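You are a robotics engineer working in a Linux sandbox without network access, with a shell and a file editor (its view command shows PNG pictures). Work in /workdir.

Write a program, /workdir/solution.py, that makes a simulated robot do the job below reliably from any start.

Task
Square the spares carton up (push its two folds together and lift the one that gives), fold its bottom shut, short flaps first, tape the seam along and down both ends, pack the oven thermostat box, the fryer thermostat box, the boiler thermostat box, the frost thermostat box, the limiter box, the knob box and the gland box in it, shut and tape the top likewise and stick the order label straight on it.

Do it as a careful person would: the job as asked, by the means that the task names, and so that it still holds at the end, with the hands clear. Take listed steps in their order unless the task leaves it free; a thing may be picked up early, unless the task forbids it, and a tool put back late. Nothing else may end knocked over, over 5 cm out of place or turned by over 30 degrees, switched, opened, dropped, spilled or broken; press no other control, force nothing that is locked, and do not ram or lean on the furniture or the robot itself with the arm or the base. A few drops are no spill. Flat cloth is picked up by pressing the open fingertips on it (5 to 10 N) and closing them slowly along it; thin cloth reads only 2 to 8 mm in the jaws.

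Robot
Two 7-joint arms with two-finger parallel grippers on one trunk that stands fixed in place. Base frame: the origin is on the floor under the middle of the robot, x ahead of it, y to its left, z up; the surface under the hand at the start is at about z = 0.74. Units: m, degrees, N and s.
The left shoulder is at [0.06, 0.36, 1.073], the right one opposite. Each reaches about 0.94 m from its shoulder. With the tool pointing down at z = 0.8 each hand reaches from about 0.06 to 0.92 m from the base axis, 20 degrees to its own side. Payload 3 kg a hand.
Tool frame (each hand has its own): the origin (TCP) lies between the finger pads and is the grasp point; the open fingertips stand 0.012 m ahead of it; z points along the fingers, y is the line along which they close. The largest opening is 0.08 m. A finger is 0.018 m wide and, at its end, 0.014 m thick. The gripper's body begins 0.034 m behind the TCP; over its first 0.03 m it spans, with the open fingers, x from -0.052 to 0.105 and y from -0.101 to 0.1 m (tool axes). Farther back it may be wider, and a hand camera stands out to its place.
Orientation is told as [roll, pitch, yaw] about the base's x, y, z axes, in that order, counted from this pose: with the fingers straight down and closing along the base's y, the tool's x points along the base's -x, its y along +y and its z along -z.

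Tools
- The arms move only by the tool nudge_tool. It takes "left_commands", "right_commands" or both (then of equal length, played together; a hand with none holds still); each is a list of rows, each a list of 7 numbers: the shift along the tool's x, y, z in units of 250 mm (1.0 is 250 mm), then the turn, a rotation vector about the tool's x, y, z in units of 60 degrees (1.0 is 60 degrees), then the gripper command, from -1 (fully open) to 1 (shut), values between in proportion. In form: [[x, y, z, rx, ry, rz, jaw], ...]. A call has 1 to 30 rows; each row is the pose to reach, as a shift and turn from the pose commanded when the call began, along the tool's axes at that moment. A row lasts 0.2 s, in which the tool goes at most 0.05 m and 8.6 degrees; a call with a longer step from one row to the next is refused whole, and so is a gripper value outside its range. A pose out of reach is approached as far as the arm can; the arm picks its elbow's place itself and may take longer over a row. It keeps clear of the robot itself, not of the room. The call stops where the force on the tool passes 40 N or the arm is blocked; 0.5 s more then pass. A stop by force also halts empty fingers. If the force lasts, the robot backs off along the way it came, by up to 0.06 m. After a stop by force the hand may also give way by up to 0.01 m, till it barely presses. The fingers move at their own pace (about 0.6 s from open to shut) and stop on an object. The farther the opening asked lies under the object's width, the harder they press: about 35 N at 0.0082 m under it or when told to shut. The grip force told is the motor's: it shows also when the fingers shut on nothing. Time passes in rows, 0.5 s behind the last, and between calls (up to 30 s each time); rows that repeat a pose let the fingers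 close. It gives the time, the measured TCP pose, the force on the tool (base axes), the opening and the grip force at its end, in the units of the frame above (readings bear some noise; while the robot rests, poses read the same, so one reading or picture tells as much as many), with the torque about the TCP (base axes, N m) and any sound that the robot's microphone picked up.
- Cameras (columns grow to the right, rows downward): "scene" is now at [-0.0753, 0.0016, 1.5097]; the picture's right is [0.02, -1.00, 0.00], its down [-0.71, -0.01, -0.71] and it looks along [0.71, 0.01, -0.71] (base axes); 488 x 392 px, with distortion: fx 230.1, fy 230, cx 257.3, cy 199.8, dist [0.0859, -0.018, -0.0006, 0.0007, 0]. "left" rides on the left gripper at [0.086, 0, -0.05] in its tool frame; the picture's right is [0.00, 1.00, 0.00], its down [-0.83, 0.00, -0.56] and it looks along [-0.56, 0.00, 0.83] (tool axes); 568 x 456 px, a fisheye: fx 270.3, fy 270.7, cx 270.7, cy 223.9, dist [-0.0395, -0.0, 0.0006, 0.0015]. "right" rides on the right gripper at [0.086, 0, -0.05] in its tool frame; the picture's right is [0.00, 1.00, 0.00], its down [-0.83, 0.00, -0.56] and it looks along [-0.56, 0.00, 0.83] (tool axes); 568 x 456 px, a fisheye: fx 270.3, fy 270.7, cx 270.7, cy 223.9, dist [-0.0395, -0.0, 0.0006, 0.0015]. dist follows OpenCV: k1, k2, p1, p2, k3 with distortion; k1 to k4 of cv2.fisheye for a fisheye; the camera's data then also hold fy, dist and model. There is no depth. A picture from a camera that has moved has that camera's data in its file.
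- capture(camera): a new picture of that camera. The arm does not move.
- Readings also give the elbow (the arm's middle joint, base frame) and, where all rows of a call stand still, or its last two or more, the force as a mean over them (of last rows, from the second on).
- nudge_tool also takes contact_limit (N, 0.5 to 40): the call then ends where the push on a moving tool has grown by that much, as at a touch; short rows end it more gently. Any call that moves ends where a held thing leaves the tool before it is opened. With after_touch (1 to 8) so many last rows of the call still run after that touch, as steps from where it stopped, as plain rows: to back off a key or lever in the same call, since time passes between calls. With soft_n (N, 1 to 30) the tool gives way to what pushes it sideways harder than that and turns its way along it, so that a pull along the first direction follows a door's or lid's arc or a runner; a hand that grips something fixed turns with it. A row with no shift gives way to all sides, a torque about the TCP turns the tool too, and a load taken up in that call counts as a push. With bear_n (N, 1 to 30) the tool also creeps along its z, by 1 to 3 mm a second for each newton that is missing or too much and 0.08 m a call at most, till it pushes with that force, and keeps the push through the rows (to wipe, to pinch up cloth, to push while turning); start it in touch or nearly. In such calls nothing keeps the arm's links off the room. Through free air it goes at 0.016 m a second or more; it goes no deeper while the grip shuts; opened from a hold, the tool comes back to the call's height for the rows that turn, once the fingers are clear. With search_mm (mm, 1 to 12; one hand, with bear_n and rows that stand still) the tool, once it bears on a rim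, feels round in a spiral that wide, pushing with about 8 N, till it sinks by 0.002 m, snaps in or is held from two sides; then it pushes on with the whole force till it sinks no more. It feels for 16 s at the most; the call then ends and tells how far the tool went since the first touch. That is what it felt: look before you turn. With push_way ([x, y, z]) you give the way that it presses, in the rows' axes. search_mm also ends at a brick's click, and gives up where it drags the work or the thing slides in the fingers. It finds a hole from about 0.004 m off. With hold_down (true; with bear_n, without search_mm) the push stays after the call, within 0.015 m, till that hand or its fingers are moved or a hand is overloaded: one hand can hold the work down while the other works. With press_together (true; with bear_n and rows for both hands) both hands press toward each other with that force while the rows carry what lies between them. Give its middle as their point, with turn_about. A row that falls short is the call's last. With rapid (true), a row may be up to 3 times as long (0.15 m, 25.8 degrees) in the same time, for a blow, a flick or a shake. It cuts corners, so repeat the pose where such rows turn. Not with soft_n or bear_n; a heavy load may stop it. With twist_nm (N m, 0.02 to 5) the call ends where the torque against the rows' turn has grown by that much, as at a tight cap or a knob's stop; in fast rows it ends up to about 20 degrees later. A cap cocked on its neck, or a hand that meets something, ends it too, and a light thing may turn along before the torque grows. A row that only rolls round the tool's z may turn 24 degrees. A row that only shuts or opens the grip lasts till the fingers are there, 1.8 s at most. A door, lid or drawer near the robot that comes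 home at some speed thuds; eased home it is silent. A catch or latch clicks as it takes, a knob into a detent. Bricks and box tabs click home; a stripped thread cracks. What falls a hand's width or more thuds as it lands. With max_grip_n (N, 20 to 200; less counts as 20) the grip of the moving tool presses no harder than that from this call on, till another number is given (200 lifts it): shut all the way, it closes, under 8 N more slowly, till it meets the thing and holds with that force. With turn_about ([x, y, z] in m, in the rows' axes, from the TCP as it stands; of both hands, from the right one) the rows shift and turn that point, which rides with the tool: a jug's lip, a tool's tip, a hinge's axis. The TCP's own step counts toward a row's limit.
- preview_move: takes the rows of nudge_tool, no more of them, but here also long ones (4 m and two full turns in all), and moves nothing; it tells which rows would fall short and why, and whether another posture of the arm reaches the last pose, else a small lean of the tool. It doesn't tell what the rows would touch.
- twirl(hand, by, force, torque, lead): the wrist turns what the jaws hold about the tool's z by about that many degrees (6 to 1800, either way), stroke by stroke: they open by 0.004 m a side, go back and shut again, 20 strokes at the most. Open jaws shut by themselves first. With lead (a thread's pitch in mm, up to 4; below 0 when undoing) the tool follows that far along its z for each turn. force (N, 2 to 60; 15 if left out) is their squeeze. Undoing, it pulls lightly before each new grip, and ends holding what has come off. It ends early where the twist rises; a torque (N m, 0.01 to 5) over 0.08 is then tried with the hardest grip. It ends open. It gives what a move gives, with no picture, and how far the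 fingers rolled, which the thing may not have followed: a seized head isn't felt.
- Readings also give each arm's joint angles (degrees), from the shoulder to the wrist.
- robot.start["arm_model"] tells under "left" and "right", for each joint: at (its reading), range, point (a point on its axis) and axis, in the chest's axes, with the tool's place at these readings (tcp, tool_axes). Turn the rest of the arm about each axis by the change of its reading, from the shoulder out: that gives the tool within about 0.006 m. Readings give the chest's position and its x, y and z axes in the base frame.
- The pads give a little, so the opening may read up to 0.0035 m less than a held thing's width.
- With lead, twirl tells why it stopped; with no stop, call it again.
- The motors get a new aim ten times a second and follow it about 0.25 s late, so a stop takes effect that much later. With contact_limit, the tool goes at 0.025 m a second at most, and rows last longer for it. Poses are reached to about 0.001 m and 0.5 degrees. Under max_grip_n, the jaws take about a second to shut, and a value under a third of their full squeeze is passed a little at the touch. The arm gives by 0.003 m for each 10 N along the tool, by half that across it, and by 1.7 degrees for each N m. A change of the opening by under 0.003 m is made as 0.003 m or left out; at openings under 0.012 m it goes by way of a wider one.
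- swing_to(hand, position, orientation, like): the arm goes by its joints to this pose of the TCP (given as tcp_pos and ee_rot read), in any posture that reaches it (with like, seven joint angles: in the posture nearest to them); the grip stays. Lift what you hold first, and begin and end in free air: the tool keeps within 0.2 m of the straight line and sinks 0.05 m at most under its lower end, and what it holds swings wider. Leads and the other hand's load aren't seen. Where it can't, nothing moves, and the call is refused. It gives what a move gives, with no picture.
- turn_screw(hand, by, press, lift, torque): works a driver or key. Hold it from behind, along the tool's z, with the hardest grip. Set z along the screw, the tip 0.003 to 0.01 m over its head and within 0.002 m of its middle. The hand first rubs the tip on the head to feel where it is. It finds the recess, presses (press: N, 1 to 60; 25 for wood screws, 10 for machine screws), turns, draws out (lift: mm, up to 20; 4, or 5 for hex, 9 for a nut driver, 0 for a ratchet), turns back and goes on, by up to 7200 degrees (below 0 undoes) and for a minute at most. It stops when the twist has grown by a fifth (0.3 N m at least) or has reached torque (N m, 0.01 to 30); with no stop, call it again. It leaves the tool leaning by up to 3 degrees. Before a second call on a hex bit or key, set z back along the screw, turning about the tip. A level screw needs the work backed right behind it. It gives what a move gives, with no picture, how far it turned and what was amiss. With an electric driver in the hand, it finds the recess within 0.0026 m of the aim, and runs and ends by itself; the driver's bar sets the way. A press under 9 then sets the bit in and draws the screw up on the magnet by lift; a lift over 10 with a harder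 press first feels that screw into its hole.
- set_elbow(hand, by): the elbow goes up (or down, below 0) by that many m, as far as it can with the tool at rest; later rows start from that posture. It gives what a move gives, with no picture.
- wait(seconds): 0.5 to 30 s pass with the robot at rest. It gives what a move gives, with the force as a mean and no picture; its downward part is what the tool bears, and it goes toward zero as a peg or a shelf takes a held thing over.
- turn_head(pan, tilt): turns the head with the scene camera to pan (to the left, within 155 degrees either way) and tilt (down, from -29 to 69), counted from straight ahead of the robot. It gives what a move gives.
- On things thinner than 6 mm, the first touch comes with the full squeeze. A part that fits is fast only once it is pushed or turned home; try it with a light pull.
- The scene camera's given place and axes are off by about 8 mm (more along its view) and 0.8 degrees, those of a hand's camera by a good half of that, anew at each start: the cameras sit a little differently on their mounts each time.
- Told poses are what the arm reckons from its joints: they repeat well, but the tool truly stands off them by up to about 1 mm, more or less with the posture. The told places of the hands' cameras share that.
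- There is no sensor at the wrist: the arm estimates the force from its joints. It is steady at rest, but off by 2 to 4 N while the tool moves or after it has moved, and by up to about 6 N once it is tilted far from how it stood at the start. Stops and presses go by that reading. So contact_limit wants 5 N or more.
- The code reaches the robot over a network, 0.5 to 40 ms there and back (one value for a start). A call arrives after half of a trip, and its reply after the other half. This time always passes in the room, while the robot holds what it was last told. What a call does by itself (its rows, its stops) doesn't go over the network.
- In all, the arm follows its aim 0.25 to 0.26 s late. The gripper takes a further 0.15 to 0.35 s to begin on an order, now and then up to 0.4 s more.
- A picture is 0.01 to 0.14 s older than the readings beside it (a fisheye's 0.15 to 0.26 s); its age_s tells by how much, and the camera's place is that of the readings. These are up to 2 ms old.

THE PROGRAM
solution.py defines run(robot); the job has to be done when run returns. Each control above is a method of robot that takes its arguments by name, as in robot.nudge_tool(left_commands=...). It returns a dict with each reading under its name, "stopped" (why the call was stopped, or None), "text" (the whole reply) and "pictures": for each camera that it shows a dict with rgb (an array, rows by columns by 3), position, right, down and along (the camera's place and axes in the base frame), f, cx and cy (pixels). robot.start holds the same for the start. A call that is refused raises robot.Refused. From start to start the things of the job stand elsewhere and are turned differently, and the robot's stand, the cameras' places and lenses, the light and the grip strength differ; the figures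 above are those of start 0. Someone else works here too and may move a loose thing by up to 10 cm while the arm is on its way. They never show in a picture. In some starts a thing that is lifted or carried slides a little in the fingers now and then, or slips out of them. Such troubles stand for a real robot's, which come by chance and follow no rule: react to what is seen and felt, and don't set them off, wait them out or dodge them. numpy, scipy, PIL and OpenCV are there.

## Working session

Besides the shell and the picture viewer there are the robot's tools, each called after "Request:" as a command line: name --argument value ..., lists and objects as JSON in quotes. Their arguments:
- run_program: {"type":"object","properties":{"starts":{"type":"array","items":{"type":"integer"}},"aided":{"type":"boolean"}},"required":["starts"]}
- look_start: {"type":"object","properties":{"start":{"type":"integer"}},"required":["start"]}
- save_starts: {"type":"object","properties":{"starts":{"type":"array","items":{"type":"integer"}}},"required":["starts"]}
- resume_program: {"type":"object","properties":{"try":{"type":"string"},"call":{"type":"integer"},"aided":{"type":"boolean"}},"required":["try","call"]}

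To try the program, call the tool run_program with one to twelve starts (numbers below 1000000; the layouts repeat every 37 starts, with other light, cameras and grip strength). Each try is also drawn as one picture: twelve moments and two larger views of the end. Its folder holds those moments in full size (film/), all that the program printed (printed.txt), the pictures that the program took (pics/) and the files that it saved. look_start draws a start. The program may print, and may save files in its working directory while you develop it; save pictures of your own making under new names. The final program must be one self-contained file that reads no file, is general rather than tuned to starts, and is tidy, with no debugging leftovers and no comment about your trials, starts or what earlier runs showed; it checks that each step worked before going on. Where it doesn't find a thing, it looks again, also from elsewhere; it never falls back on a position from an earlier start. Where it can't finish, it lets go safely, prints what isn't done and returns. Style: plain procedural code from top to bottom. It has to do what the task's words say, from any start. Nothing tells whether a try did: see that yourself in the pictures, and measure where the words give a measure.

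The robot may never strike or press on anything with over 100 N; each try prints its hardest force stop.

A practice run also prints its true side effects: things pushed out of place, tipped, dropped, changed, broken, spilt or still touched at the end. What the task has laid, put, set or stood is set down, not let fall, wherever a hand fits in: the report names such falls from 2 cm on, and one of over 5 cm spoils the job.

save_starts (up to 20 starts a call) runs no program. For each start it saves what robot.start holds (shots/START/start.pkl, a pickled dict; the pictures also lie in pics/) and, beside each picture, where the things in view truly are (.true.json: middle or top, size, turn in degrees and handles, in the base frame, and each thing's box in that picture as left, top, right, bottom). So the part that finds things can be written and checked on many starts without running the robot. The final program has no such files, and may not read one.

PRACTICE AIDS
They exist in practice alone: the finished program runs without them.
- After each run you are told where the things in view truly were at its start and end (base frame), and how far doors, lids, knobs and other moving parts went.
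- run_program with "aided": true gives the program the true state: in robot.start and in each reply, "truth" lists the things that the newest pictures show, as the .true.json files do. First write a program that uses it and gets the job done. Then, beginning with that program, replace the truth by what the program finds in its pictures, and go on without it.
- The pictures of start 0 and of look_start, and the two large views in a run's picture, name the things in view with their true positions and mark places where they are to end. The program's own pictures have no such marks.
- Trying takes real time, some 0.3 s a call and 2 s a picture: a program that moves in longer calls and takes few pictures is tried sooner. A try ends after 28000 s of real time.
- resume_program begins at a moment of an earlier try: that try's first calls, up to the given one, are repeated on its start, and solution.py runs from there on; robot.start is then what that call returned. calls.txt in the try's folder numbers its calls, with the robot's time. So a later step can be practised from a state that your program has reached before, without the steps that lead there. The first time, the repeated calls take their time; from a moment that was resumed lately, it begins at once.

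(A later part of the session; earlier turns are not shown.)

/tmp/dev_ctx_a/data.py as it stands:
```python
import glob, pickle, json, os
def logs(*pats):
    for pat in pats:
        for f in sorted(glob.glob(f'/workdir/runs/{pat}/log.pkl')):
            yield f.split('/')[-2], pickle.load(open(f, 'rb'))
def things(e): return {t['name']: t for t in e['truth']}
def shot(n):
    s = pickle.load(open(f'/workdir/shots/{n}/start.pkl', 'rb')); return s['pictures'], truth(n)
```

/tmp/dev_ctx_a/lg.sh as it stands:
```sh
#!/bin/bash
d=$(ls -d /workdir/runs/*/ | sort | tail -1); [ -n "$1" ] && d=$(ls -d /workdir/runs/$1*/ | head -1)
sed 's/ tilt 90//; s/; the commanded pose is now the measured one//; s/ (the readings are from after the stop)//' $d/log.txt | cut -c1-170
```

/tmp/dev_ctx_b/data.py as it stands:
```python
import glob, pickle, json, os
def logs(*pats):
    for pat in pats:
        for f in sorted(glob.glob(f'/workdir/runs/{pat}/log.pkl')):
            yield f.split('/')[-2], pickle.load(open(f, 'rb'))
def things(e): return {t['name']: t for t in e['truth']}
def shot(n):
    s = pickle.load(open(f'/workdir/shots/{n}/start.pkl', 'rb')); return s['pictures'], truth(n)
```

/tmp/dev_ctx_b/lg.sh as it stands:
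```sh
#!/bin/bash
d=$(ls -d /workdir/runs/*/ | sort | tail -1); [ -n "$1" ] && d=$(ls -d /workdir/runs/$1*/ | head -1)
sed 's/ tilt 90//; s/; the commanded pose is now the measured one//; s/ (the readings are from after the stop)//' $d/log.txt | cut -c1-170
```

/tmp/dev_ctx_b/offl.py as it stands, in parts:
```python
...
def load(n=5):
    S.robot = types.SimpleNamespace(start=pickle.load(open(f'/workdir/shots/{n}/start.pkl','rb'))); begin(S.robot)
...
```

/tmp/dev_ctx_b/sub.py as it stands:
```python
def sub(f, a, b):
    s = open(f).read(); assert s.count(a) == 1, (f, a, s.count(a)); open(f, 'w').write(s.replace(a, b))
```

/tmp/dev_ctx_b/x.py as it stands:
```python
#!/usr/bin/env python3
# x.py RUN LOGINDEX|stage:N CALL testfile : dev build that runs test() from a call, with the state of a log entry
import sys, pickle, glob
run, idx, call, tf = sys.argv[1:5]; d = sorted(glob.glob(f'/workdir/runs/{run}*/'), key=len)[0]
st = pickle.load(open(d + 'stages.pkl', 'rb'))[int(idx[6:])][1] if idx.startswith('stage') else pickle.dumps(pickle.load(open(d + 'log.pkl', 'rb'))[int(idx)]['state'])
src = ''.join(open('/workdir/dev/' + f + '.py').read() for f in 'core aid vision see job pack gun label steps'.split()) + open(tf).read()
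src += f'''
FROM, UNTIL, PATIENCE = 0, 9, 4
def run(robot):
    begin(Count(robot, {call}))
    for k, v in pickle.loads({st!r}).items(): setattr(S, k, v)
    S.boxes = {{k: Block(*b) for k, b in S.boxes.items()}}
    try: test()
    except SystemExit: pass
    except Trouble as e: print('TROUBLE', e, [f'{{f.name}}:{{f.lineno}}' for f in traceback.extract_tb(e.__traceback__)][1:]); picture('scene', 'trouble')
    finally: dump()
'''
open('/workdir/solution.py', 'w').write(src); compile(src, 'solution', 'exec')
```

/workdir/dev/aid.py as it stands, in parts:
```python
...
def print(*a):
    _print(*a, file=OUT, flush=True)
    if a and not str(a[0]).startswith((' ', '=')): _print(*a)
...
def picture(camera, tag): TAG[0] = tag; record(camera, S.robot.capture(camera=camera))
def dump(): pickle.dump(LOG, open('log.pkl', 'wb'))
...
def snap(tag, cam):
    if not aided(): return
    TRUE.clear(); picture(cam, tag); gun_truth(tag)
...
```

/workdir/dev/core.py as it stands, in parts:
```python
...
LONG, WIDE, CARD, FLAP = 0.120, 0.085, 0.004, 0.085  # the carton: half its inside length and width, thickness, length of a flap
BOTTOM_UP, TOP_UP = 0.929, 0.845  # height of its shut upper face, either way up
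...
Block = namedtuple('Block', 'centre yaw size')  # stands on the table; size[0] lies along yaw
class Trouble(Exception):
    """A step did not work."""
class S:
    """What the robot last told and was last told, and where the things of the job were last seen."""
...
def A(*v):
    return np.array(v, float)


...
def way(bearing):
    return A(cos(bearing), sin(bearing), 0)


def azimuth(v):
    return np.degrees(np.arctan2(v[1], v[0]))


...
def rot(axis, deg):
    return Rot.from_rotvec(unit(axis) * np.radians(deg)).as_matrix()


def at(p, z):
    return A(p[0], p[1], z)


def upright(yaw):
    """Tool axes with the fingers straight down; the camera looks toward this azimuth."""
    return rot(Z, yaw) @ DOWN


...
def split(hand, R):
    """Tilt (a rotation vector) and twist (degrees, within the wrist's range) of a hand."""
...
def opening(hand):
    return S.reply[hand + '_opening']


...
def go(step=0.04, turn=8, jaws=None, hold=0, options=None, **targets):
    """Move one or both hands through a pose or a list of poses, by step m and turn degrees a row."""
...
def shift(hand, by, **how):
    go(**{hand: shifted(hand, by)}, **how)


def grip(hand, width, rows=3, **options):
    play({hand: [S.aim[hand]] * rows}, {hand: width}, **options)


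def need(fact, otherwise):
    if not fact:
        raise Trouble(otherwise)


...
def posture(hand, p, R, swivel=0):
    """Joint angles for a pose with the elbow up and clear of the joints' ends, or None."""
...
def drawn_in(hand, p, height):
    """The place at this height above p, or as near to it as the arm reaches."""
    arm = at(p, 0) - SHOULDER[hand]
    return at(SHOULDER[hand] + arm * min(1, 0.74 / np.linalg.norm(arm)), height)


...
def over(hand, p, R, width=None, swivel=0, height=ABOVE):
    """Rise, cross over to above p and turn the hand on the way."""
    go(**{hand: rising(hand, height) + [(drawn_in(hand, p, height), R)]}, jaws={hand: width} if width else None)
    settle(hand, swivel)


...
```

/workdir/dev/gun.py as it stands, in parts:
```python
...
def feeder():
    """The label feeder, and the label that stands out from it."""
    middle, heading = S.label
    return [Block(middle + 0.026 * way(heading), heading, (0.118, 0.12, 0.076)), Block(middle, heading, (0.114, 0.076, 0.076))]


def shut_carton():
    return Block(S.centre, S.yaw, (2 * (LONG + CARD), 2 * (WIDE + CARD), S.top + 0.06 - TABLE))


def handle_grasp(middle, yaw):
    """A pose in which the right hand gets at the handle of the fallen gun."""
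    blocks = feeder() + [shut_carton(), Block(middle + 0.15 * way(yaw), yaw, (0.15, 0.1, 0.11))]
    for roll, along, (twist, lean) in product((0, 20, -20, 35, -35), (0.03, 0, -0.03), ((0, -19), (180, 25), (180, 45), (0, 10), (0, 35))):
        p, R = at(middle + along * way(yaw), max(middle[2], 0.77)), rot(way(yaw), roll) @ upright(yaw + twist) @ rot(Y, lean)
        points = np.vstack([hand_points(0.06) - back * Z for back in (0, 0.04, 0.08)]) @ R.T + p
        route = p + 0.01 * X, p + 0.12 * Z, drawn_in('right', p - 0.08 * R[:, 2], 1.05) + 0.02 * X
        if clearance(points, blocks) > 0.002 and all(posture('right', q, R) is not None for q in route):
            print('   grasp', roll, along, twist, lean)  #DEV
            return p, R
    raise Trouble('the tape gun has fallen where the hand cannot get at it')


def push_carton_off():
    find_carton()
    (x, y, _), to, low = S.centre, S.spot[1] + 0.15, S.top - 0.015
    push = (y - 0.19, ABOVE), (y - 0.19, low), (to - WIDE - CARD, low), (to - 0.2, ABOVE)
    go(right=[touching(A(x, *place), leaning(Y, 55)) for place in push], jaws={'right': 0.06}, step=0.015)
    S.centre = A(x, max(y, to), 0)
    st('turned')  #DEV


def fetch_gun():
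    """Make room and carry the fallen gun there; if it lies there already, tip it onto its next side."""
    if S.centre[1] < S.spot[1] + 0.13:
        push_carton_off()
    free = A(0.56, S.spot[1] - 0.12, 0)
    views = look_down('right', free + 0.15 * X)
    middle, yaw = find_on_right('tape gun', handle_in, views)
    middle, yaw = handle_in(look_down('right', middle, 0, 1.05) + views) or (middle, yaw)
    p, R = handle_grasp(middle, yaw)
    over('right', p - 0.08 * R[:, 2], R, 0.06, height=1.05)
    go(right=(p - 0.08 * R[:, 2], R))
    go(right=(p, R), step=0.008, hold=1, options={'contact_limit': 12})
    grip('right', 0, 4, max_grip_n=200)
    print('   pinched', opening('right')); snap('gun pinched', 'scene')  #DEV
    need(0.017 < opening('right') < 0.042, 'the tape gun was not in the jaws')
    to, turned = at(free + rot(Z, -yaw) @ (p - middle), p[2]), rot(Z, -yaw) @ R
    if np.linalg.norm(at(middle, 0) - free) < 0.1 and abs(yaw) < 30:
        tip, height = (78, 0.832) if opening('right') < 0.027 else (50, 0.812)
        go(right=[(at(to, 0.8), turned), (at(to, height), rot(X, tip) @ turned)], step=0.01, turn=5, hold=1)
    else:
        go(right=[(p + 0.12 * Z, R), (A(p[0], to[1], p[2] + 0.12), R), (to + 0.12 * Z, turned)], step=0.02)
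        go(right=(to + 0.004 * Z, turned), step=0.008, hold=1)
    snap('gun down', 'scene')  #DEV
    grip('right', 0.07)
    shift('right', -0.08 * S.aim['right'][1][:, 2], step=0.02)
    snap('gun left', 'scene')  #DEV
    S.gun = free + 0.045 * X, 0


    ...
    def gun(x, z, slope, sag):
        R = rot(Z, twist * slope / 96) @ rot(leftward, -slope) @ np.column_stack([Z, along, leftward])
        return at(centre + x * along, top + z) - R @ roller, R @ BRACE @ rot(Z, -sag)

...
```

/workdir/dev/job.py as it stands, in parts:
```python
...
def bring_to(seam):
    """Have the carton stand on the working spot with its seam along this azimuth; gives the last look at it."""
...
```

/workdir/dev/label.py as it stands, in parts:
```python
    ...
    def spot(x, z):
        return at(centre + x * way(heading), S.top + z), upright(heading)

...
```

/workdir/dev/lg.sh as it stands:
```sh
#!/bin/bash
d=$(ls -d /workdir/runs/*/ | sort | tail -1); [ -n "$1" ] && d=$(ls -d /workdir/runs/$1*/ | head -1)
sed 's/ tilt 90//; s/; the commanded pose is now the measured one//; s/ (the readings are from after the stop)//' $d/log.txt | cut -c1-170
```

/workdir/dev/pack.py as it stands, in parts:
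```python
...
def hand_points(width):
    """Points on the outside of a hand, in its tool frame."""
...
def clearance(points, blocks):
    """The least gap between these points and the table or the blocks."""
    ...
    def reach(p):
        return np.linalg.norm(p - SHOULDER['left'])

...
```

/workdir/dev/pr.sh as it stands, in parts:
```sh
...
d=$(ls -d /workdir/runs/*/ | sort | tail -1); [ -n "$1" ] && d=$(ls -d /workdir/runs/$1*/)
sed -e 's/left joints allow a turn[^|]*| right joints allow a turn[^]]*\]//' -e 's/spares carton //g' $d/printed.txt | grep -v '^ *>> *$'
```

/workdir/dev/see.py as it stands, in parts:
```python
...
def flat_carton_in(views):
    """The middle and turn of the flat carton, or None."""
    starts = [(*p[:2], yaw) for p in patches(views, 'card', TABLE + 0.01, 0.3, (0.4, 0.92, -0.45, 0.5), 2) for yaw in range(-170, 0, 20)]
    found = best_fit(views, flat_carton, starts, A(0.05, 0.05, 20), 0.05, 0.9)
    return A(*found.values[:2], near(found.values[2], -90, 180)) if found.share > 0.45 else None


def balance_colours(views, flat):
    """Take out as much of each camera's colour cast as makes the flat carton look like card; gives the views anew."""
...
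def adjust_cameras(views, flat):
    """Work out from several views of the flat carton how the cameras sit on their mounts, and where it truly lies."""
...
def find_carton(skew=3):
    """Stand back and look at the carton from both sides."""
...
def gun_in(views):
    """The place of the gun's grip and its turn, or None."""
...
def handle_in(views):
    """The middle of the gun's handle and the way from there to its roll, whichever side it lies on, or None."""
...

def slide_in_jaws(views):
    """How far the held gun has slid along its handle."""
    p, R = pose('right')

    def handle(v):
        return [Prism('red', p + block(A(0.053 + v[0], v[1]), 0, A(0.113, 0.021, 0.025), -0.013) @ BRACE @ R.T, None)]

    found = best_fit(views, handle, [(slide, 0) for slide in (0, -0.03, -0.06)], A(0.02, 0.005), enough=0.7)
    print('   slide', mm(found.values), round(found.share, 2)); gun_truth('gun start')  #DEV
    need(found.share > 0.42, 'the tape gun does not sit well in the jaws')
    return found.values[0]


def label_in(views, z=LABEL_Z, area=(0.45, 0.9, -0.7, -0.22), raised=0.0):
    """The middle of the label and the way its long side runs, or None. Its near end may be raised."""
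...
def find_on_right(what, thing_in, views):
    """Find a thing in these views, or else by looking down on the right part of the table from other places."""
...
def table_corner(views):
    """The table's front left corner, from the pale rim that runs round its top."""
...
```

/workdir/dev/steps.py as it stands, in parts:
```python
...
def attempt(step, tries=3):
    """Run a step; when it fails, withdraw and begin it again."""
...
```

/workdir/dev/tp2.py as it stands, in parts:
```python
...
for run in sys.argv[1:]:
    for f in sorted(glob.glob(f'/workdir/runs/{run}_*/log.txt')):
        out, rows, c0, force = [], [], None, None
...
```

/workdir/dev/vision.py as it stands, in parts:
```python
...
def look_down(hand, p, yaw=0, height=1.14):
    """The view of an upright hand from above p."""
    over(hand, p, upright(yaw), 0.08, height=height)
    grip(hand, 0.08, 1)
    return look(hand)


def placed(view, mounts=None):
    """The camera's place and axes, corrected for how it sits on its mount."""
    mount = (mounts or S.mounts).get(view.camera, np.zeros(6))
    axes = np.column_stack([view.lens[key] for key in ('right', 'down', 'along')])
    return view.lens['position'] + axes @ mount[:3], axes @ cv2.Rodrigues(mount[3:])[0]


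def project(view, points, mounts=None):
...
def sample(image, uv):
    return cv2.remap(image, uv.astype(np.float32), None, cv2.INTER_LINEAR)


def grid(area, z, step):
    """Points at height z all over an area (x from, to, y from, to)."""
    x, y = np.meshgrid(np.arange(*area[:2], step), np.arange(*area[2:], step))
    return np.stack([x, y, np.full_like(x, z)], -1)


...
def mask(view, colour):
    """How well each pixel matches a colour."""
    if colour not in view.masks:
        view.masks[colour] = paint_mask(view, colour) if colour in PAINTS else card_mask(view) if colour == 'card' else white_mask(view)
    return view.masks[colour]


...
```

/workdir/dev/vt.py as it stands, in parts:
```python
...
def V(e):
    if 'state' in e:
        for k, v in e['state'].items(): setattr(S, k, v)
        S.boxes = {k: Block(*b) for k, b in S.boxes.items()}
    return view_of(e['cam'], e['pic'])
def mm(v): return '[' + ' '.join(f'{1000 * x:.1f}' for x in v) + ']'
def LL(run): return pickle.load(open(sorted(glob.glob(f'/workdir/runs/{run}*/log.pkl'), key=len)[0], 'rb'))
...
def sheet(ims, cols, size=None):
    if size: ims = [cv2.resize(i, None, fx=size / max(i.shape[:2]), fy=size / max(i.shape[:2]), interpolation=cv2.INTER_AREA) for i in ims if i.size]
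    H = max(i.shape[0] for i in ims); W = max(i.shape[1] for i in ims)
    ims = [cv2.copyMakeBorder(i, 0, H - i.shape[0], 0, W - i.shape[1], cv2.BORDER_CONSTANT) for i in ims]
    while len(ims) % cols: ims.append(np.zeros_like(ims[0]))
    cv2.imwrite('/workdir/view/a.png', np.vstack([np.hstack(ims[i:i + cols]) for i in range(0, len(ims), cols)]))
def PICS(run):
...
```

```bash
cd /workdir/runs; for d in 09[5-9]_* 1[0-4][0-9]_*; do f=$d/log.txt; [ -f $f ] || f=$d/printed.txt; grep -H -A1 -E "^(tape_seam|put_gun_back|take_gun).*(left the tool|sit well|slipped|has slid)" $f 2>/dev/null | grep -v "^--" | sed -e 's/; the commanded pose.*//' -e 's/qL\[.*//' -e 's/stopped in //' -e 's|/log.txt||' -e 's|/printed.txt||' | grep -E "left the|sit well|slipped|has slid|TROUBLE" | tr '\n' ' ' | sed -e 's/the held thing left the tool//g' | cut -c1-260; grep -q -E "^(tape_seam|put_gun_back|take_gun).*(left the tool|sit well|slipped|has slid)" $f 2>/dev/null && echo; done 2>/dev/null | head -50
```

```text
107_start9:take_gun: row 5 (right hand):  107_start9-   TROUBLE call 423 t 849 ['take_gun:1282', 'go:162']  107_start9:tape_seam: row 4 (right hand):  107_start9-   TROUBLE call 552 t 1102 ['tape_seam:1542', 'tape:1328', 'go:162']  

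108_start9:take_gun: row 5 (right hand):  108_start9-   TROUBLE call 422 t 848 ['take_gun:1288', 'go:162']  

109_start45:take_gun: row 8 (right hand):  109_start45-   TROUBLE call 129 t 242 ['take_gun:1294', 'go:162']  

110_start66:tape_seam: row 10 (right hand):  110_start66-   TROUBLE call 439 t 825 ['tape_seam:1588', 'tape:1372', 'go:165']  

112_start71:take_gun: row 5 (right hand):  112_start71-   TROUBLE call 477 t 892 ['take_gun:1336', 'go:165']  

112_start97:take_gun: row 5 (right hand):  112_start97-   TROUBLE call 512 t 967 ['take_gun:1336', 'go:165']  

115_start303:tape_seam: row 15 (right hand):  115_start303-   TROUBLE call 147 t 288 ['tape_seam:1680', 'tape:1451', 'go:165']  

115_start306:tape_seam: row 10 (right hand):  115_start306-   TROUBLE call 414 t 797 ['tape_seam:1680', 'tape:1451', 'go:165']  

115_start309:take_gun: row 6 (right hand):  115_start309-   TROUBLE call 434 t 824 ['take_gun:1400', 'go:165']  

118_start303:take_gun: row 10 (right hand):  118_start303-   TROUBLE call 281 t 514 ['take_gun:1481', 'go:165']  118_start303:take_gun: row 10 (right hand):  118_start303-   TROUBLE call 333 t 590 ['take_gun:1481', 'go:165']  

122_start320:tape_seam: row 27 (right hand):  122_start320-   TROUBLE call 435 t 836 ['tape_seam:1764', 'tape:1535', 'go:165']  

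122_start322:tape_seam: row 29 (right hand):  122_start322-   TROUBLE call 160 t 307 ['tape_seam:1764', 'tape:1535', 'go:165']  

124_start330:take_gun: row 5 (right hand):  124_start330-   TROUBLE call 162 t 305 ['take_gun:1486', 'go:166']  124_start330:tape_seam: row 12 (right hand):  124_start330-   TROUBLE call 185 t 340 ['tape_seam:1766', 'tape:1537', 'go:166']  

124_start331:take_gun: row 8 (right hand):  124_start331-   TROUBLE call 197 t 383 ['take_gun:1486', 'go:166']  124_start331:put_gun_back: row 20 (right hand):  124_start331-   TROUBLE call 250 t 487 ['put_gun_back:1509', 'lay_gun_down:1495', 'go:166']  

125_start402:take_gun: row 10 (right hand):  125_start402:put_gun_back: row 24 (right hand):  

125_start404:tape_seam: row 4 (right hand):  

125_start406:put_gun_back: row 4 (right hand):  

125_start407:put_gun_back: row 26 (right hand):  125_start407-The gland box: row 6 (left hand):  

125_start411:take_gun: row 10 (right hand):  

134_start311:tape_seam: row 6 (right hand):  134_start311-   TROUBLE call 486 t 913 ['tape_seam:1770', 'tape:1537', 'go:166']  

134_start339:put_gun_back: row 16 (right hand):  134_start339-   TROUBLE call 205 t 401 ['put_gun_back:1509', 'lay_gun_down:1495', 'go:166']  

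135_start412:take_gun: row 10 (right hand):  

135_start416:tape_seam: row 5 (right hand):  135_start416:put_gun_back: row 23 (right hand):  135_start416-The fryer thermostat box: row 11 (left hand):  

135_start420:tape_seam: row 1 (right hand):  

139_start412:put_gun_back: row 22 (right hand):  139_start412-   TROUBLE call 214 t 420 ['put_gun_back:1521', 'lay_gun_down:1507', 'go:166']  
```

```bash
cd /workdir/dev; grep -n "^PAINTS" -A3 vision.py; grep -n "def paint_mask" -A10 vision.py; cat > t_nose.py <<'E'
exec(open('/workdir/dev/vt.py').read())
ims = []
def nose_in(views):
    points = grid((0.66, 0.92, S.spot[1] - 0.25, S.centre[1] - WIDE - 0.01), 0.775, 0.003)
    tape = points[np.all([sample(mask(view, 'orange'), project(view, points)) > 0.5 for view in views], axis=0)]
    if len(tape) > 100:
        nose = tape[tape[:, 0] < np.percentile(tape[:, 0], 0.5) + 0.025].mean(0)
        return nose, tape
def show(views, tag):
    r = nose_in(views); print(tag, r and (mm(r[0]), len(r[1])))
    v = views[-1]; i = v.lens['rgb'][..., ::-1].copy(); i = cv2.resize(i, None, fx=2, fy=2, interpolation=cv2.INTER_CUBIC)
    if r:
        for u in project(v, r[1][::7]): cv2.circle(i, tuple((2 * u).astype(int)), 1, (255, 255, 0), -1)
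        u = 2 * project(v, r[0][None])[0]; cv2.circle(i, tuple(u.astype(int)), 5, (255, 0, 255), 2)
        i = cv2.getRectSubPix(i, (400, 400), (float(u[0]), float(u[1] + 60)))
    ims.append(i)
for run, ks in (('142_start419', (51, 52)), ('122_start322', (44, 45))):
    L = LL(run); vs = [V(L[k]) for k in ks]
    show(vs[:1], run); show(vs[1:], run)
P = dict(PICS('146_start458')); S.mounts = {}; S.gains = {}; S.spot = A(0.635, -0.01, 0); S.centre = A(0.63, 0.14, 0)
P = dict(PICS('146_start458'))
show([P[714]], '458'); show([P[720]], '458')
sheet(ims, 3, 400)
E
python3 t_nose.py
```

```text
5:PAINTS = {'red': (-15, 13, 0.42), 'orange': (15, 37, 0.7), 'yellow': (39, 66, 0.66),  # hue from, to; least saturation in the shade
6-          'green': (111, 155, 0.48), 'blue': (200, 240, 0.38), 'purple': (250, 324, 0.24)}
7-Prism = namedtuple('Prism', 'colour corners edges')  # corners: one end face, then the other; edges: those to use, or None for all
8-Fit = namedtuple('Fit', 'values share')  # share: how much of the outline was seen where it should be
92:def paint_mask(view, paint):
93-    """What has this paint; a label counts with the paint round it."""
94-    match = matching(view, *PAINTS[paint])
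95-    blobs = cv2.morphologyEx(np.uint8(match > 0.5), cv2.MORPH_CLOSE, np.ones((3, 3)))
96-    for hull in map(cv2.convexHull, cv2.findContours(blobs, cv2.RETR_LIST, cv2.CHAIN_APPROX_SIMPLE)[0]):
97-        if cv2.arcLength(hull, True) < 0.4 * view.lens['f'] / (view.lens['position'][2] - TABLE - 0.04):
98-            cv2.fillPoly(match, [hull], 1)
99-    return match
100-
101-
102-def white_mask(view):
142_start419 ('[821.0 30.5 775.0]', 774)
142_start419 ('[820.8 30.6 775.0]', 783)
122_start322 ('[708.0 -106.6 775.0]', 1319)
122_start322 ('[714.8 -107.7 775.0]', 1381)
458 ('[805.9 -22.9 775.0]', 921)
458 ('[808.0 -20.2 775.0]', 926)
```

View /workdir/view/a.png

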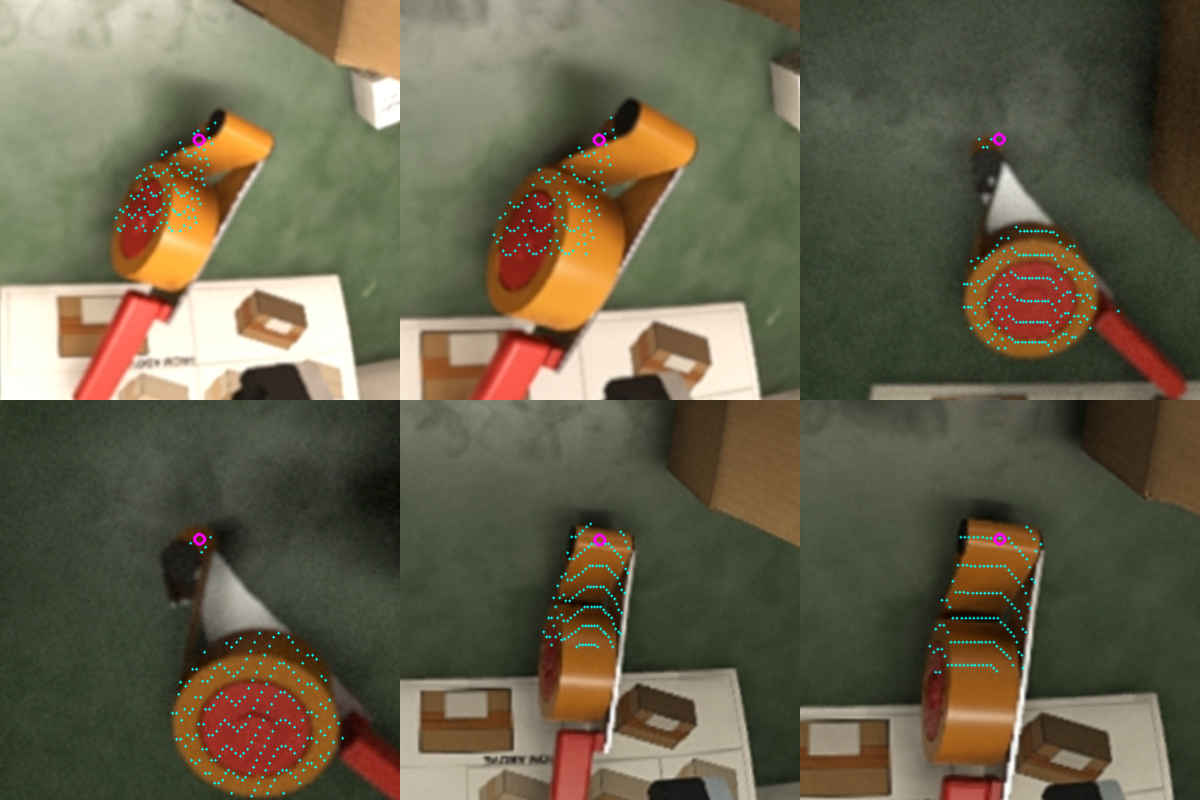

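```bash
cd /workdir/dev; mkdir -p old/146; cp *.py old/146/; PYTHONPATH=. python3 - <<'E'
from sub import sub
sub('see.py', '''def slide_in_jaws(views):''', '''def roller_in(view):
    """The near end of the tape on a gun that has fallen behind the carton, and the way from there to the roll."""
    points = grid((0.66, 0.94, S.spot[1] - 0.25, S.spot[1] + 0.13), 0.775, 0.004)
    tape = points[sample(mask(view, 'orange'), project(view, points)) > 0.5]
    tape = np.array([p for p in tape if clearance(np.linspace(p, placed(view)[0], 20), [shut_carton()]) > 0.02])
    need(len(tape) > 100, 'the tape gun is not to be seen')
    heading = 0
    for _ in range(3):
        along = tape @ way(heading)
        roller = tape[along < np.percentile(along, 0.5) + 0.028].mean(0)
        heading = azimuth(tape.mean(0) - roller)
    return roller, heading


def slide_in_jaws(views):''')
sub('gun.py', '''def handle_grasp(middle, yaw):
    """A pose in which the right hand gets at the handle of the fallen gun."""
    blocks = feeder() + [shut_carton(), Block(middle + 0.15 * way(yaw), yaw, (0.15, 0.1, 0.11))]
    for roll, along, (twist, lean) in product((0, 20, -20, 35, -35), (0.03, 0, -0.03), ((0, -19), (180, 25), (180, 45), (0, 10), (0, 35))):
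        p, R = at(middle + along * way(yaw), max(middle[2], 0.77)), rot(way(yaw), roll) @ upright(yaw + twist) @ rot(Y, lean)
        points = np.vstack([hand_points(0.06) - back * Z for back in (0, 0.04, 0.08)]) @ R.T + p
        route = p + 0.01 * X, p + 0.12 * Z, drawn_in('right', p - 0.08 * R[:, 2], 1.05) + 0.02 * X
        if clearance(points, blocks) > 0.002 and all(posture('right', q, R) is not None for q in route):
            print('   grasp', roll, along, twist, lean)  #DEV
            return p, R
    raise Trouble('the tape gun has fallen where the hand cannot get at it')
''', '''def first_free(poses, width, blocks):
    """The first of these poses that the right hand can come to."""
    for p, R in poses:
        points = np.vstack([hand_points(width) - back * Z for back in (0, 0.04, 0.08)]) @ R.T + p
        route = p + 0.01 * X, p + 0.12 * Z, drawn_in('right', p - 0.08 * R[:, 2], 1.05) + 0.02 * X
        if clearance(points, feeder() + [shut_carton()] + blocks) > 0.002 and all(posture('right', q, R) is not None for q in route):
            print('   grasp', mm(p), np.round(np.degrees(split('right', R)[0])), round(split('right', R)[1]))  #DEV
            return p, R
    raise Trouble('the tape gun has fallen where the hand cannot get at it')


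def handle_grasp(middle, yaw):
    ways = product((0, 20, -20, 35, -35), (0.03, 0, -0.03), ((0, -19), (180, 25), (180, 45), (0, 10), (0, 35)))
    poses = ((at(middle + along * way(yaw), max(middle[2], 0.77)), rot(way(yaw), roll) @ upright(yaw + twist) @ rot(Y, lean))
             for roll, along, (twist, lean) in ways)
    return first_free(poses, 0.06, [Block(middle + 0.15 * way(yaw), yaw, (0.15, 0.1, 0.11))])


def pinch_gun(p, R, width, widest):
    over('right', p - 0.08 * R[:, 2], R, width, height=1.05)
    go(right=(p - 0.08 * R[:, 2], R))
    go(right=(p, R), step=0.008, hold=1, options={'contact_limit': 12})
    grip('right', 0, 4, max_grip_n=200)
    print('   pinched', opening('right')); snap('gun pinched', 'scene')  #DEV
    need(0.017 < opening('right') < widest, 'the tape gun was not in the jaws')


def pull_gun_in(to):
    """Take the fallen gun by its roller and draw it round the carton's corner, which brings its handle within reach."""
    roller, heading = roller_in(*look_down('right', A(0.75, S.spot[1] - 0.06, 0), 0, 1.05))
    print('   roller', mm(roller), round(heading))  #DEV
    ways = product((0, 15, -15), (0, -15), (-10, 0, -20, -30, -40))
    p, R = first_free(((at(roller, 0.764), upright(heading + turn) @ rot(X, roll) @ rot(Y, lean)) for turn, roll, lean in ways), 0.08, [])
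    pinch_gun(p, R, 0.08, 0.075)
    go(right=[(A(p[0], min(p[1], to[1]), 0.77), R), (at(to, 0.77), rot(Z, -heading) @ R)], step=0.012, turn=4, hold=1)
    snap('gun pulled', 'right')  #DEV
    grip('right', 0.08)
    shift('right', -0.08 * S.aim['right'][1][:, 2], step=0.02)
''')
sub('gun.py', '''    middle, yaw = find_on_right('tape gun', handle_in, views)
    middle, yaw = handle_in(look_down('right', middle, 0, 1.05) + views) or (middle, yaw)
    p, R = handle_grasp(middle, yaw)
    over('right', p - 0.08 * R[:, 2], R, 0.06, height=1.05)
    go(right=(p - 0.08 * R[:, 2], R))
    go(right=(p, R), step=0.008, hold=1, options={'contact_limit': 12})
    grip('right', 0, 4, max_grip_n=200)
    print('   pinched', opening('right')); snap('gun pinched', 'scene')  #DEV
    need(0.017 < opening('right') < 0.042, 'the tape gun was not in the jaws')
''', '''    try:
        middle, yaw = find_on_right('tape gun', handle_in, views)
        middle, yaw = handle_in(look_down('right', middle, 0, 1.05) + views) or (middle, yaw)
        p, R = handle_grasp(middle, yaw)
    except Trouble:
        return pull_gun_in(free)
    pinch_gun(p, R, 0.06, 0.042)
''')
E
cat > t_nose.py <<'E'
exec(open('/workdir/dev/vt.py').read())
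import json
ims = []
class RB: start = pickle.load(open(sorted(glob.glob('/workdir/shots/*/start.pkl'))[0], 'rb'))
S.robot = RB
def show(v, tag):
    t = time.time(); r, h = roller_in(v); print(tag, mm(r), round(h), round(time.time() - t, 2))
    ways = list(product((0, 15, -15), (0, -15), (-10, 0, -20, -30, -40)))
    for w in ways:
        try: first_free([(at(r, 0.764), upright(h + w[0]) @ rot(X, w[1]) @ rot(Y, w[2]))], 0.08, []); print('  ', w, end='')
        except Trouble: pass
    print()
    i = v.lens['rgb'][..., ::-1].copy(); i = cv2.resize(i, None, fx=2, fy=2, interpolation=cv2.INTER_CUBIC)
    u = 2 * project(v, np.array([r, r + 0.05 * way(h)])); cv2.circle(i, tuple(u[0].astype(int)), 5, (255, 0, 255), 2); cv2.line(i, *[tuple(x.astype(int)) for x in u], (255, 255, 0))
    ims.append(cv2.getRectSubPix(i, (400, 400), (float(u[0][0]), float(u[0][1] + 60))))
for run, ks in (('142_start419', (51, 52)), ('122_start322', (44, 45))):
    L = LL(run)
    for k in ks: show(V(L[k]), run)
S.mounts = {}; S.gains = {}; S.spot = A(0.635, -0.01, 0); S.centre = A(0.63, 0.14, 0); S.top = TOP_UP; S.yaw = 0
P = dict(PICS('146_start458'))
show(P[714], '458'); show(P[720], '458')
sheet(ims, 3, 300)
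E
python3 t_nose.py; python3 -c "
exec(open('/workdir/dev/vt.py').read()); print((upright(0) @ rot(X,-15))[:,2], (upright(0) @ rot(Y,-15))[:,2])"
```

```text
142_start419 [815.9 76.0 775.0] -37 0.04

142_start419 [815.5 83.2 775.0] -38 0.04

122_start322 [710.3 -117.1 775.0] 17 0.03
   (0, 0, -10)   (0, 0, 0)   (0, 0, -20)   (0, 0, -30)   (15, 0, -10)   (15, 0, 0)   (15, 0, -20)   (15, 0, -30)   (-15, 0, -10)   (-15, 0, 0)   (-15, 0, -20)   (-15, 0, -30)
122_start322 [714.4 -108.3 775.0] 13 0.03
   (0, 0, -10)   (0, 0, 0)   (0, 0, -20)   (0, 0, -30)   (15, 0, -10)   (15, 0, 0)   (15, 0, -20)   (15, 0, -30)   (-15, 0, -10)   (-15, 0, 0)   (-15, 0, -20)   (-15, 0, -30)
458 [808.9 -21.7 775.0] -4 0.03

458 [810.1 -19.2 775.0] -4 0.03

[ 0.     0.259 -0.966] [ 0.259  0.    -0.966]
```

View /workdir/view/a.png

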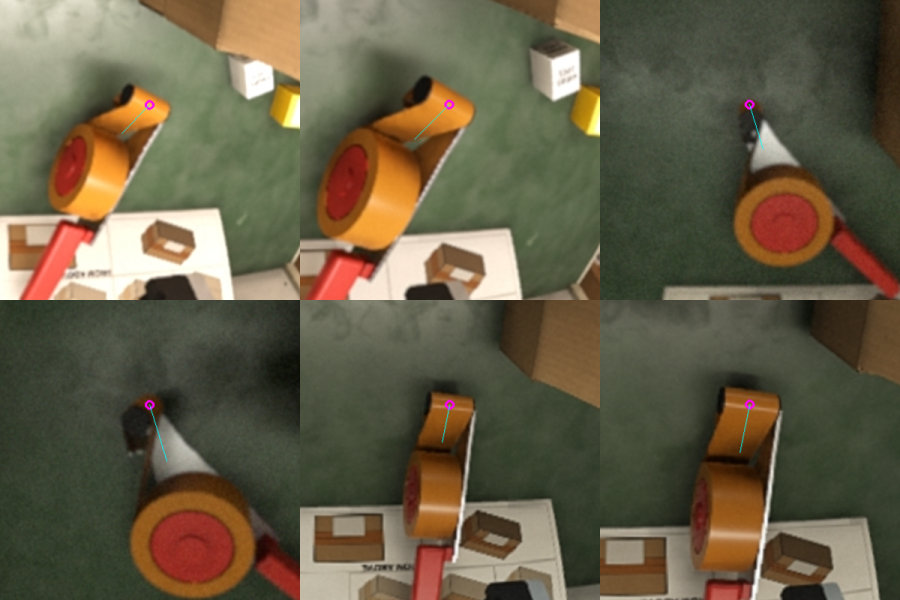

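```bash
cd /workdir/dev; cat > t_p.py <<'E'
exec(open('/workdir/dev/vt.py').read())
class RB: start = pickle.load(open(sorted(glob.glob('/workdir/shots/*/start.pkl'))[0], 'rb'))
S.robot = RB; S.label = A(0.725, -0.485, 0), 0; S.spot = A(0.635, -0.01, 0); S.yaw = 0
for name, r, h, c, top in (('458', A(0.81, -0.02, 0.764), -4, A(0.63, 0.14, 0), TOP_UP), ('419', A(0.815, 0.08, 0.764), -35, A(0.572, 0.14, 0), BOTTOM_UP)):
    S.centre, S.top = c, top
    for turn, roll, lean in product((0, 15, 30), (0, -15, -30), (0, -10, -20, -30, -45)):
        p, R = r, upright(h + turn) @ rot(X, roll) @ rot(Y, lean)
        points = np.vstack([hand_points(0.08) - back * Z for back in (0, 0.04, 0.08)]) @ R.T + p
        route = p, p + 0.01 * X, p + 0.12 * Z, drawn_in('right', p - 0.08 * R[:, 2], 1.05) + 0.02 * X
        ok = [int(posture('right', q, R) is not None) for q in route]
        if ok[0]: print(name, turn, roll, lean, round(1000 * clearance(points, [shut_carton()])), round(1000 * clearance(points, [])), ok)
E
python3 t_p.py
```

```text
458 0 0 -10 6 11 [1, 0, 1, 1]
458 0 0 -20 -15 10 [1, 1, 1, 1]
458 0 0 -30 -34 9 [1, 1, 1, 1]
458 0 0 -45 -37 -20 [1, 1, 1, 1]
458 0 -15 -10 -3 -3 [1, 1, 1, 1]
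458 0 -15 -20 -4 -4 [1, 1, 1, 1]
458 0 -15 -30 -13 -4 [1, 1, 1, 1]
458 0 -15 -45 -24 -24 [1, 1, 1, 1]
458 0 -30 0 -13 -13 [1, 1, 1, 1]
458 0 -30 -10 -15 -15 [1, 1, 1, 1]
458 0 -30 -20 -15 -15 [1, 1, 1, 1]
458 0 -30 -30 -16 -16 [1, 1, 1, 1]
458 0 -30 -45 -24 -24 [1, 1, 1, 1]
458 15 0 -10 -11 11 [1, 0, 1, 1]
458 15 0 -20 -16 10 [1, 1, 1, 1]
458 15 0 -30 -16 9 [1, 1, 1, 1]
458 15 0 -45 -20 -20 [1, 1, 1, 1]
458 15 -15 -10 -3 -3 [1, 1, 1, 1]
458 15 -15 -20 -4 -4 [1, 1, 1, 1]
458 15 -15 -30 -4 -4 [1, 1, 1, 1]
458 15 -15 -45 -24 -24 [1, 1, 1, 1]
458 15 -30 -10 -15 -15 [1, 1, 1, 1]
458 15 -30 -20 -15 -15 [1, 1, 1, 1]
458 15 -30 -30 -16 -16 [1, 1, 1, 1]
458 15 -30 -45 -24 -24 [1, 1, 1, 1]
458 30 0 -10 -7 11 [1, 1, 1, 1]
458 30 0 -20 -5 10 [1, 1, 1, 1]
458 30 0 -30 -8 9 [1, 1, 1, 1]
458 30 0 -45 -20 -20 [1, 1, 1, 1]
458 30 -15 -10 -3 -3 [1, 0, 1, 1]
458 30 -15 -20 -4 -4 [1, 1, 1, 1]
458 30 -15 -30 -4 -4 [1, 1, 1, 1]
458 30 -15 -45 -24 -24 [1, 1, 1, 1]
458 30 -30 -20 -15 -15 [1, 1, 1, 1]
458 30 -30 -30 -16 -16 [1, 1, 1, 1]
458 30 -30 -45 -24 -24 [1, 1, 1, 1]
419 0 -30 -10 -32 -15 [1, 0, 1, 1]
419 0 -30 -20 -56 -15 [1, 1, 1, 1]
419 0 -30 -30 -63 -16 [1, 1, 1, 1]
419 0 -30 -45 -83 -24 [1, 1, 1, 1]
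419 15 -15 -30 -49 -4 [1, 0, 1, 1]
419 15 -15 -45 -71 -24 [1, 1, 1, 1]
419 15 -30 -10 -23 -15 [1, 0, 1, 1]
419 15 -30 -20 -43 -15 [1, 1, 1, 1]
419 15 -30 -30 -58 -16 [1, 1, 1, 1]
419 15 -30 -45 -66 -24 [1, 1, 1, 1]
419 30 0 -45 -74 -20 [1, 0, 1, 1]
419 30 -15 -30 -40 -4 [1, 0, 1, 1]
419 30 -15 -45 -54 -24 [1, 1, 1, 1]
419 30 -30 -20 -18 -15 [1, 1, 1, 1]
419 30 -30 -30 -32 -16 [1, 1, 1, 1]
419 30 -30 -45 -46 -24 [1, 1, 1, 1]
```

```bash
cd /workdir/dev; PYTHONPATH=. python3 - <<'E'
from sub import sub
sub('gun.py', '''def push_carton_off():
    find_carton()
    (x, y, _), to, low = S.centre, S.spot[1] + 0.15, S.top - 0.015
''', '''def push_carton_off(to):
    """Push the carton to the left, unless it stands that far off already."""
    if S.centre[1] > to - 0.01:
        return
    find_carton()
    (x, y, _), low = S.centre, S.top - 0.015
''')
sub('gun.py', '''    if S.centre[1] < S.spot[1] + 0.13:
        push_carton_off()
''', '''    push_carton_off(S.spot[1] + 0.15)
''')
sub('gun.py', '''    ways = product((0, 15, -15), (0, -15), (-10, 0, -20, -30, -40))
    p, R = first_free(((at(roller, 0.764), upright(heading + turn) @ rot(X, roll) @ rot(Y, lean)) for turn, roll, lean in ways), 0.08, [])
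''', '''    push_carton_off(min(roller[1] + 0.21, S.spot[1] + 0.22))
    ways = product((0, 15, -15), (-10, -20, -30))
    p, R = first_free(((at(roller, 0.764), upright(heading + turn) @ rot(Y, lean)) for turn, lean in ways), 0.08, [])
''')
E
ls /workdir/runs/146_start458/pics | grep png | head -22 | tr '\n' ' '; cat > mkstate.py <<'E'
import os, sys
exec(open('/workdir/dev/vt.py').read())
run = sys.argv[1]; S.mounts = {}; S.gains = {}
P = PICS(run); cams = {int(f[:3]): f[4:-4] for f in os.listdir(f'/workdir/runs/{run}/pics') if f.endswith('.png') and f[:3].isdigit()}
P = [(n, v) for n, v in P if n]
flat = flat_carton_in([P[0][1]]); views = [v for n, v in P[1:10]]; print([n for n, v in P[:10]])
views = balance_colours(views, flat); S.flat = adjust_cameras(views, flat); S.corner = table_corner(views)
S.gun, S.label = gun_in(views[-1:]), label_in(views[-1:]); S.spot = A(0.635, max(-0.01, S.gun[0][1] + 0.31), 0)
st = dict(gains=S.gains, mounts=S.mounts, corner=S.corner, flat=S.flat, spot=S.spot, centre=A(0.63, 0.138, 0), yaw=0, top=TOP_UP, gun=S.gun, label=S.label, boxes={}, piles=[0.04] * 4, home=S.gun, armed=False)
print(st); pickle.dump([{'state': st}], open(f'/workdir/runs/{run}/log.pkl', 'wb'))
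E
python3 mkstate.py 146_start458; cat > t4.py <<'E'
def test():
    attempt(put_gun_back); picture('scene', 'back')
    print('GUN', [(t['centre'], t['yaw'], t['tilt']) for k, t in TRUE.items() if 'gun' in k])
    bring_to(0)
E
./x.py 146_start458 0 456 t4.py
```

```text
000_left.png 000_right.png 000_scene.png 002_scene.png 003_scene.png 006_left.png 010_left.png 015_left.png 020_left.png 027_right.png 030_right.png 034_right.png 039_right.png 043_scene.png 046_left.png 050_left.png 067_left.png 084_right.png 088_left.png 089_right.png 117_left.png 118_right.png [2, 3, 6, 10, 15, 20, 27, 30, 34, 39]
{'gains': {'scene': array([0.997, 1.   , 1.   ]), 'left': array([0.954, 1.   , 1.031]), 'right': array([1., 1., 1.])}, 'mounts': {'left': array([ 0.003,  0.004,  0.002, -0.002, -0.008,  0.001]), 'right': array([ 0.004,  0.003, -0.001, -0.002,  0.006, -0.006]), 'scene': array([ 0.003, -0.003, -0.   ,  0.013,  0.009, -0.005])}, 'corner': array([0.505, 0.59 , 0.   ]), 'flat': array([  0.684,  -0.015, -90.209]), 'spot': array([ 0.635, -0.01 ,  0.   ]), 'centre': array([0.63 , 0.138, 0.   ]), 'yaw': 0, 'top': 0.845, 'gun': (array([ 0.661, -0.343,  0.   ]), np.float64(-0.15900858796611272)), 'label': (array([ 0.723, -0.486,  0.   ]), np.float64(-0.3659497026988987)), 'boxes': {}, 'piles': [0.04, 0.04, 0.04, 0.04], 'home': (array([ 0.661, -0.343,  0.   ]), np.float64(-0.15900858796611272)), 'armed': False}
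```

Request:
resume_program --try "146_start458" --call 456 --aided true

```text
start 458: the program ran to its end; ended at 1069 s after 132 calls; force stops 0; side effects: none; picture: runs/147_start458/film.png
truly, at the start (base frame, m): spares carton middle [0.685, 0.07, 0.742], turned -90.0 degrees; oven thermostat box middle [0.564, 0.254, 0.76], turned 146.0 degrees; spares carton inside top [0.64, 0.07, 0.828], turned -90.0 degrees; fryer thermostat box middle [0.869, 0.447, 0.76], turned 91.0 degrees; boiler thermostat box middle [0.886, 0.128, 0.76], turned 83.0 degrees; frost thermostat box middle [0.685, 0.262, 0.76], turned -78.0 degrees; limiter box middle [0.577, 0.44, 0.758], turned -25.0 degrees; knob box middle [0.729, 0.347, 0.761], turned 171.0 degrees; gland box middle [0.846, 0.286, 0.755], turned 10.0 degrees; order label middle [0.725, -0.485, 0.815], turned -90.0 degrees; spares carton left bottom flap middle [0.595, 0.105, 0.749], turned to 0.0 degrees (shut 90.0, open 0.0); spares carton back bottom flap middle [0.591, -0.1, 0.752], turned to 0.0 degrees (shut 90.0, open 0.0); spares carton front bottom flap middle [0.591, 0.07, 0.742], turned to 0.0 degrees (shut 90.0, open 0.0); spares carton right bottom flap middle [0.595, -0.135, 0.745], turned to -0.0 degrees (shut 90.0, open 0.0); spares carton left wall middle [0.685, 0.105, 0.749], turned to 2.0 degrees (shut 90.0, open 0.0); spares carton back wall middle [0.685, -0.1, 0.752], turned to 178.0 degrees (shut 90.0, open 0.0)
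truly, at the end (base frame, m): spares carton middle [0.63, 0.28, 0.792], turned 0.0 degrees; limiter box middle [0.576, 0.228, 0.805], turned 180.0 degrees; knob box middle [0.646, 0.162, 0.807], turned 180.0 degrees; gland box middle [0.647, 0.225, 0.801], turned -180.0 degrees; order label middle [0.725, -0.485, 0.815], turned -90.0 degrees; spares carton front top flap middle [0.63, 0.251, 0.875], turned to 42.4 degrees (shut 90.0, open 0.0); red tape gun middle [0.843, -0.118, 0.791], turned 174.0 degrees; spares carton right top flap middle [0.708, 0.193, 0.842], turned to 86.8 degrees (shut 90.0, open 0.0); spares carton left top flap middle [0.551, 0.193, 0.842], turned to 86.5 degrees (shut 90.0, open 0.0); carton leaflet middle [1.083, -0.026, 0.873], turned -87.0 degrees; spares carton back top flap middle [0.63, 0.131, 0.879], turned to 34.7 degrees (shut 90.0, open 0.0); spares carton right wall middle [0.752, 0.193, 0.792], turned to 90.1 degrees (shut 90.0, open 0.0); spares carton left wall middle [0.508, 0.192, 0.792], turned to 90.1 degrees (shut 90.0, open 0.0); spares carton back wall middle [0.63, 0.106, 0.792], turned to 89.9 degrees (shut 90.0, open 0.0)
truly, parts that move: spares carton left bottom flap turns from 90 (shut) to 0 (open) degrees: 0 at the start, 0 to 99.1 on the way, 89.7 at the end; spares carton back bottom flap turns from 90 (shut) to 0 (open) degrees: 0 at the start, 0 to 90.3 on the way, 90 at the end; spares carton front bottom flap turns from 90 (shut) to 0 (open) degrees: 0 at the start, 0 to 90.3 on the way, 90 at the end; spares carton right bottom flap turns from 90 (shut) to 0 (open) degrees: -0 at the start, -0 to 99.2 on the way, 89.7 at the end; spares carton left wall turns from 90 (shut) to 0 (open) degrees: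 2 at the start, 2 to 135 on the way, 90.1 at the end; spares carton back wall turns from 90 (shut) to 0 (open) degrees: 178 at the start, 45 to 178 on the way, 89.9 at the end; spares carton left top flap turns from 90 (shut) to 0 (open) degrees: 0 at the start, 0 to 99.3 on the way, 86.5 at the end; spares carton front top flap turns from 90 (shut) to 0 (open) degrees: 0 at the start, -24.7 to 90.3 on the way, 42.4 at the end
put_gun_back: stopped in row 3 (right hand): the force on the tool changed by as much as was asked; the commanded pose now lies on the row's line, as far along as the tool got
put_gun_back: stopped in row 8 (right hand): the force on the tool changed by as much as was asked; the commanded pose now lies on the row's line, as far along as the tool got
put_gun_back: the tape gun was not in the jaws
TROUBLE the tape gun was not in the jaws ['test:1930', 'attempt:1907', 'need:188']
```

```bash
cd /workdir/dev; ./lg.sh $(ls /workdir/runs | tail -1) | cut -c1-200
```

```text
   settle right False [1 2 -1]
   handle ('[975 -47 772]', array([183.,   2., -10.]), array([0.45, 0.5 ], dtype=float32)) 0.52
   handle ('[950 -38 777]', array([23., 16.,  2.]), array([0.41, 0.25], dtype=float32)) 0.94
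   handle ('[914 -49 768]', array([181.,   4., -14.]), array([0.2 , 0.53], dtype=float32)) 0.55
   roller [814 -15 775] -3
   carton [-5 147] 0.1 sk-1 0.92 err [-0 0] 0.1
   turned F [-2 -0 -3] [0 -2 -2] lag [-0 -0 0] [0 -0 1] th=90  [630 280 792] 0.0
   grasp [814 -15 764] [ -1. -20.   0.] -3
   pinched 0.0325
   gun pinched [-142 -6 -56] 175.0 90 0.0325
   gun pulled [-144 -8 -50] 175.0 97 0.0311
   settle right (array([ 44.,  31., -49., 103.,  28.,  59., -16.]), array([  2.,  22.,  -0., 104.,  -0.,  54.,   2.])) [0 0 -0]
   handle ('[876 -107 777]', array([183., -21.,   7.]), array([0.54, 0.4 ], dtype=float32)) 0.88
   handle ('[873 -107 781]', array([ 2., 21.,  8.]), array([0.43, 0.51], dtype=float32)) 0.93
   roller [683 -161 775] 17
   grasp [683 -161 764] [  3. -10.   0.] 17
put_gun_back: stopped in row 3 (right hand): the force on the tool changed by as much as was asked; the commanded pose now lies on the row's line, as far along as the too
   TROUBLE call 522 t 979 ['put_gun_back:1571', 'find_gun:1489', 'fetch_gun:1463', 'pull_gun_in:1434', 'pinch_gun:1421', 'go:166'] qL[-29 26 15 111 66 88 44] qR[ 11 32  6
   settle right False [1 -0 -1]
   handle ('[884 -117 777]', array([178., -21.,   7.]), array([0.52, 0.51], dtype=float32)) 0.91
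   handle ('[879 -116 785]', array([178., -22.,   6.]), array([0.55, 0.54], dtype=float32)) 0.89
   roller [692 -145 775] 9
   grasp [692 -145 764] [  2. -10.   0.] 9
put_gun_back: stopped in row 8 (right hand): the force on the tool changed by as much as was asked; the commanded pose now lies on the row's line, as far along as the too
   TROUBLE call 552 t 1018 ['put_gun_back:1571', 'find_gun:1489', 'fetch_gun:1463', 'pull_gun_in:1434', 'pinch_gun:1421', 'go:166'] qL[-32 18 14 107 66 96 52] qR[ 14 40  
   settle right False [-2 -1 -0]
   handle ('[873 -114 789]', array([174.,  -6.,  16.]), array([0.45, 0.65], dtype=float32)) 0.87
   handle ('[853 -113 832]', array([-4.,  9., 15.]), array([0.61, 0.49], dtype=float32)) 0.84
   grasp [883 -115 832] [ -2. -25.   0.] 176
   pinched 0.0
   gun pinched [-56 5 2] 174.0 90 0.0
put_gun_back: the tape gun was not in the jaws
   TROUBLE call 582 t 1063 ['put_gun_back:1571', 'find_gun:1489', 'fetch_gun:1464'] qL[-33 20 12 105 65 99 53] qR[  7  71  21  51 -40  41 -140]
TROUBLE the tape gun was not in the jaws ['test:1930', 'attempt:1907', 'need:188']
```

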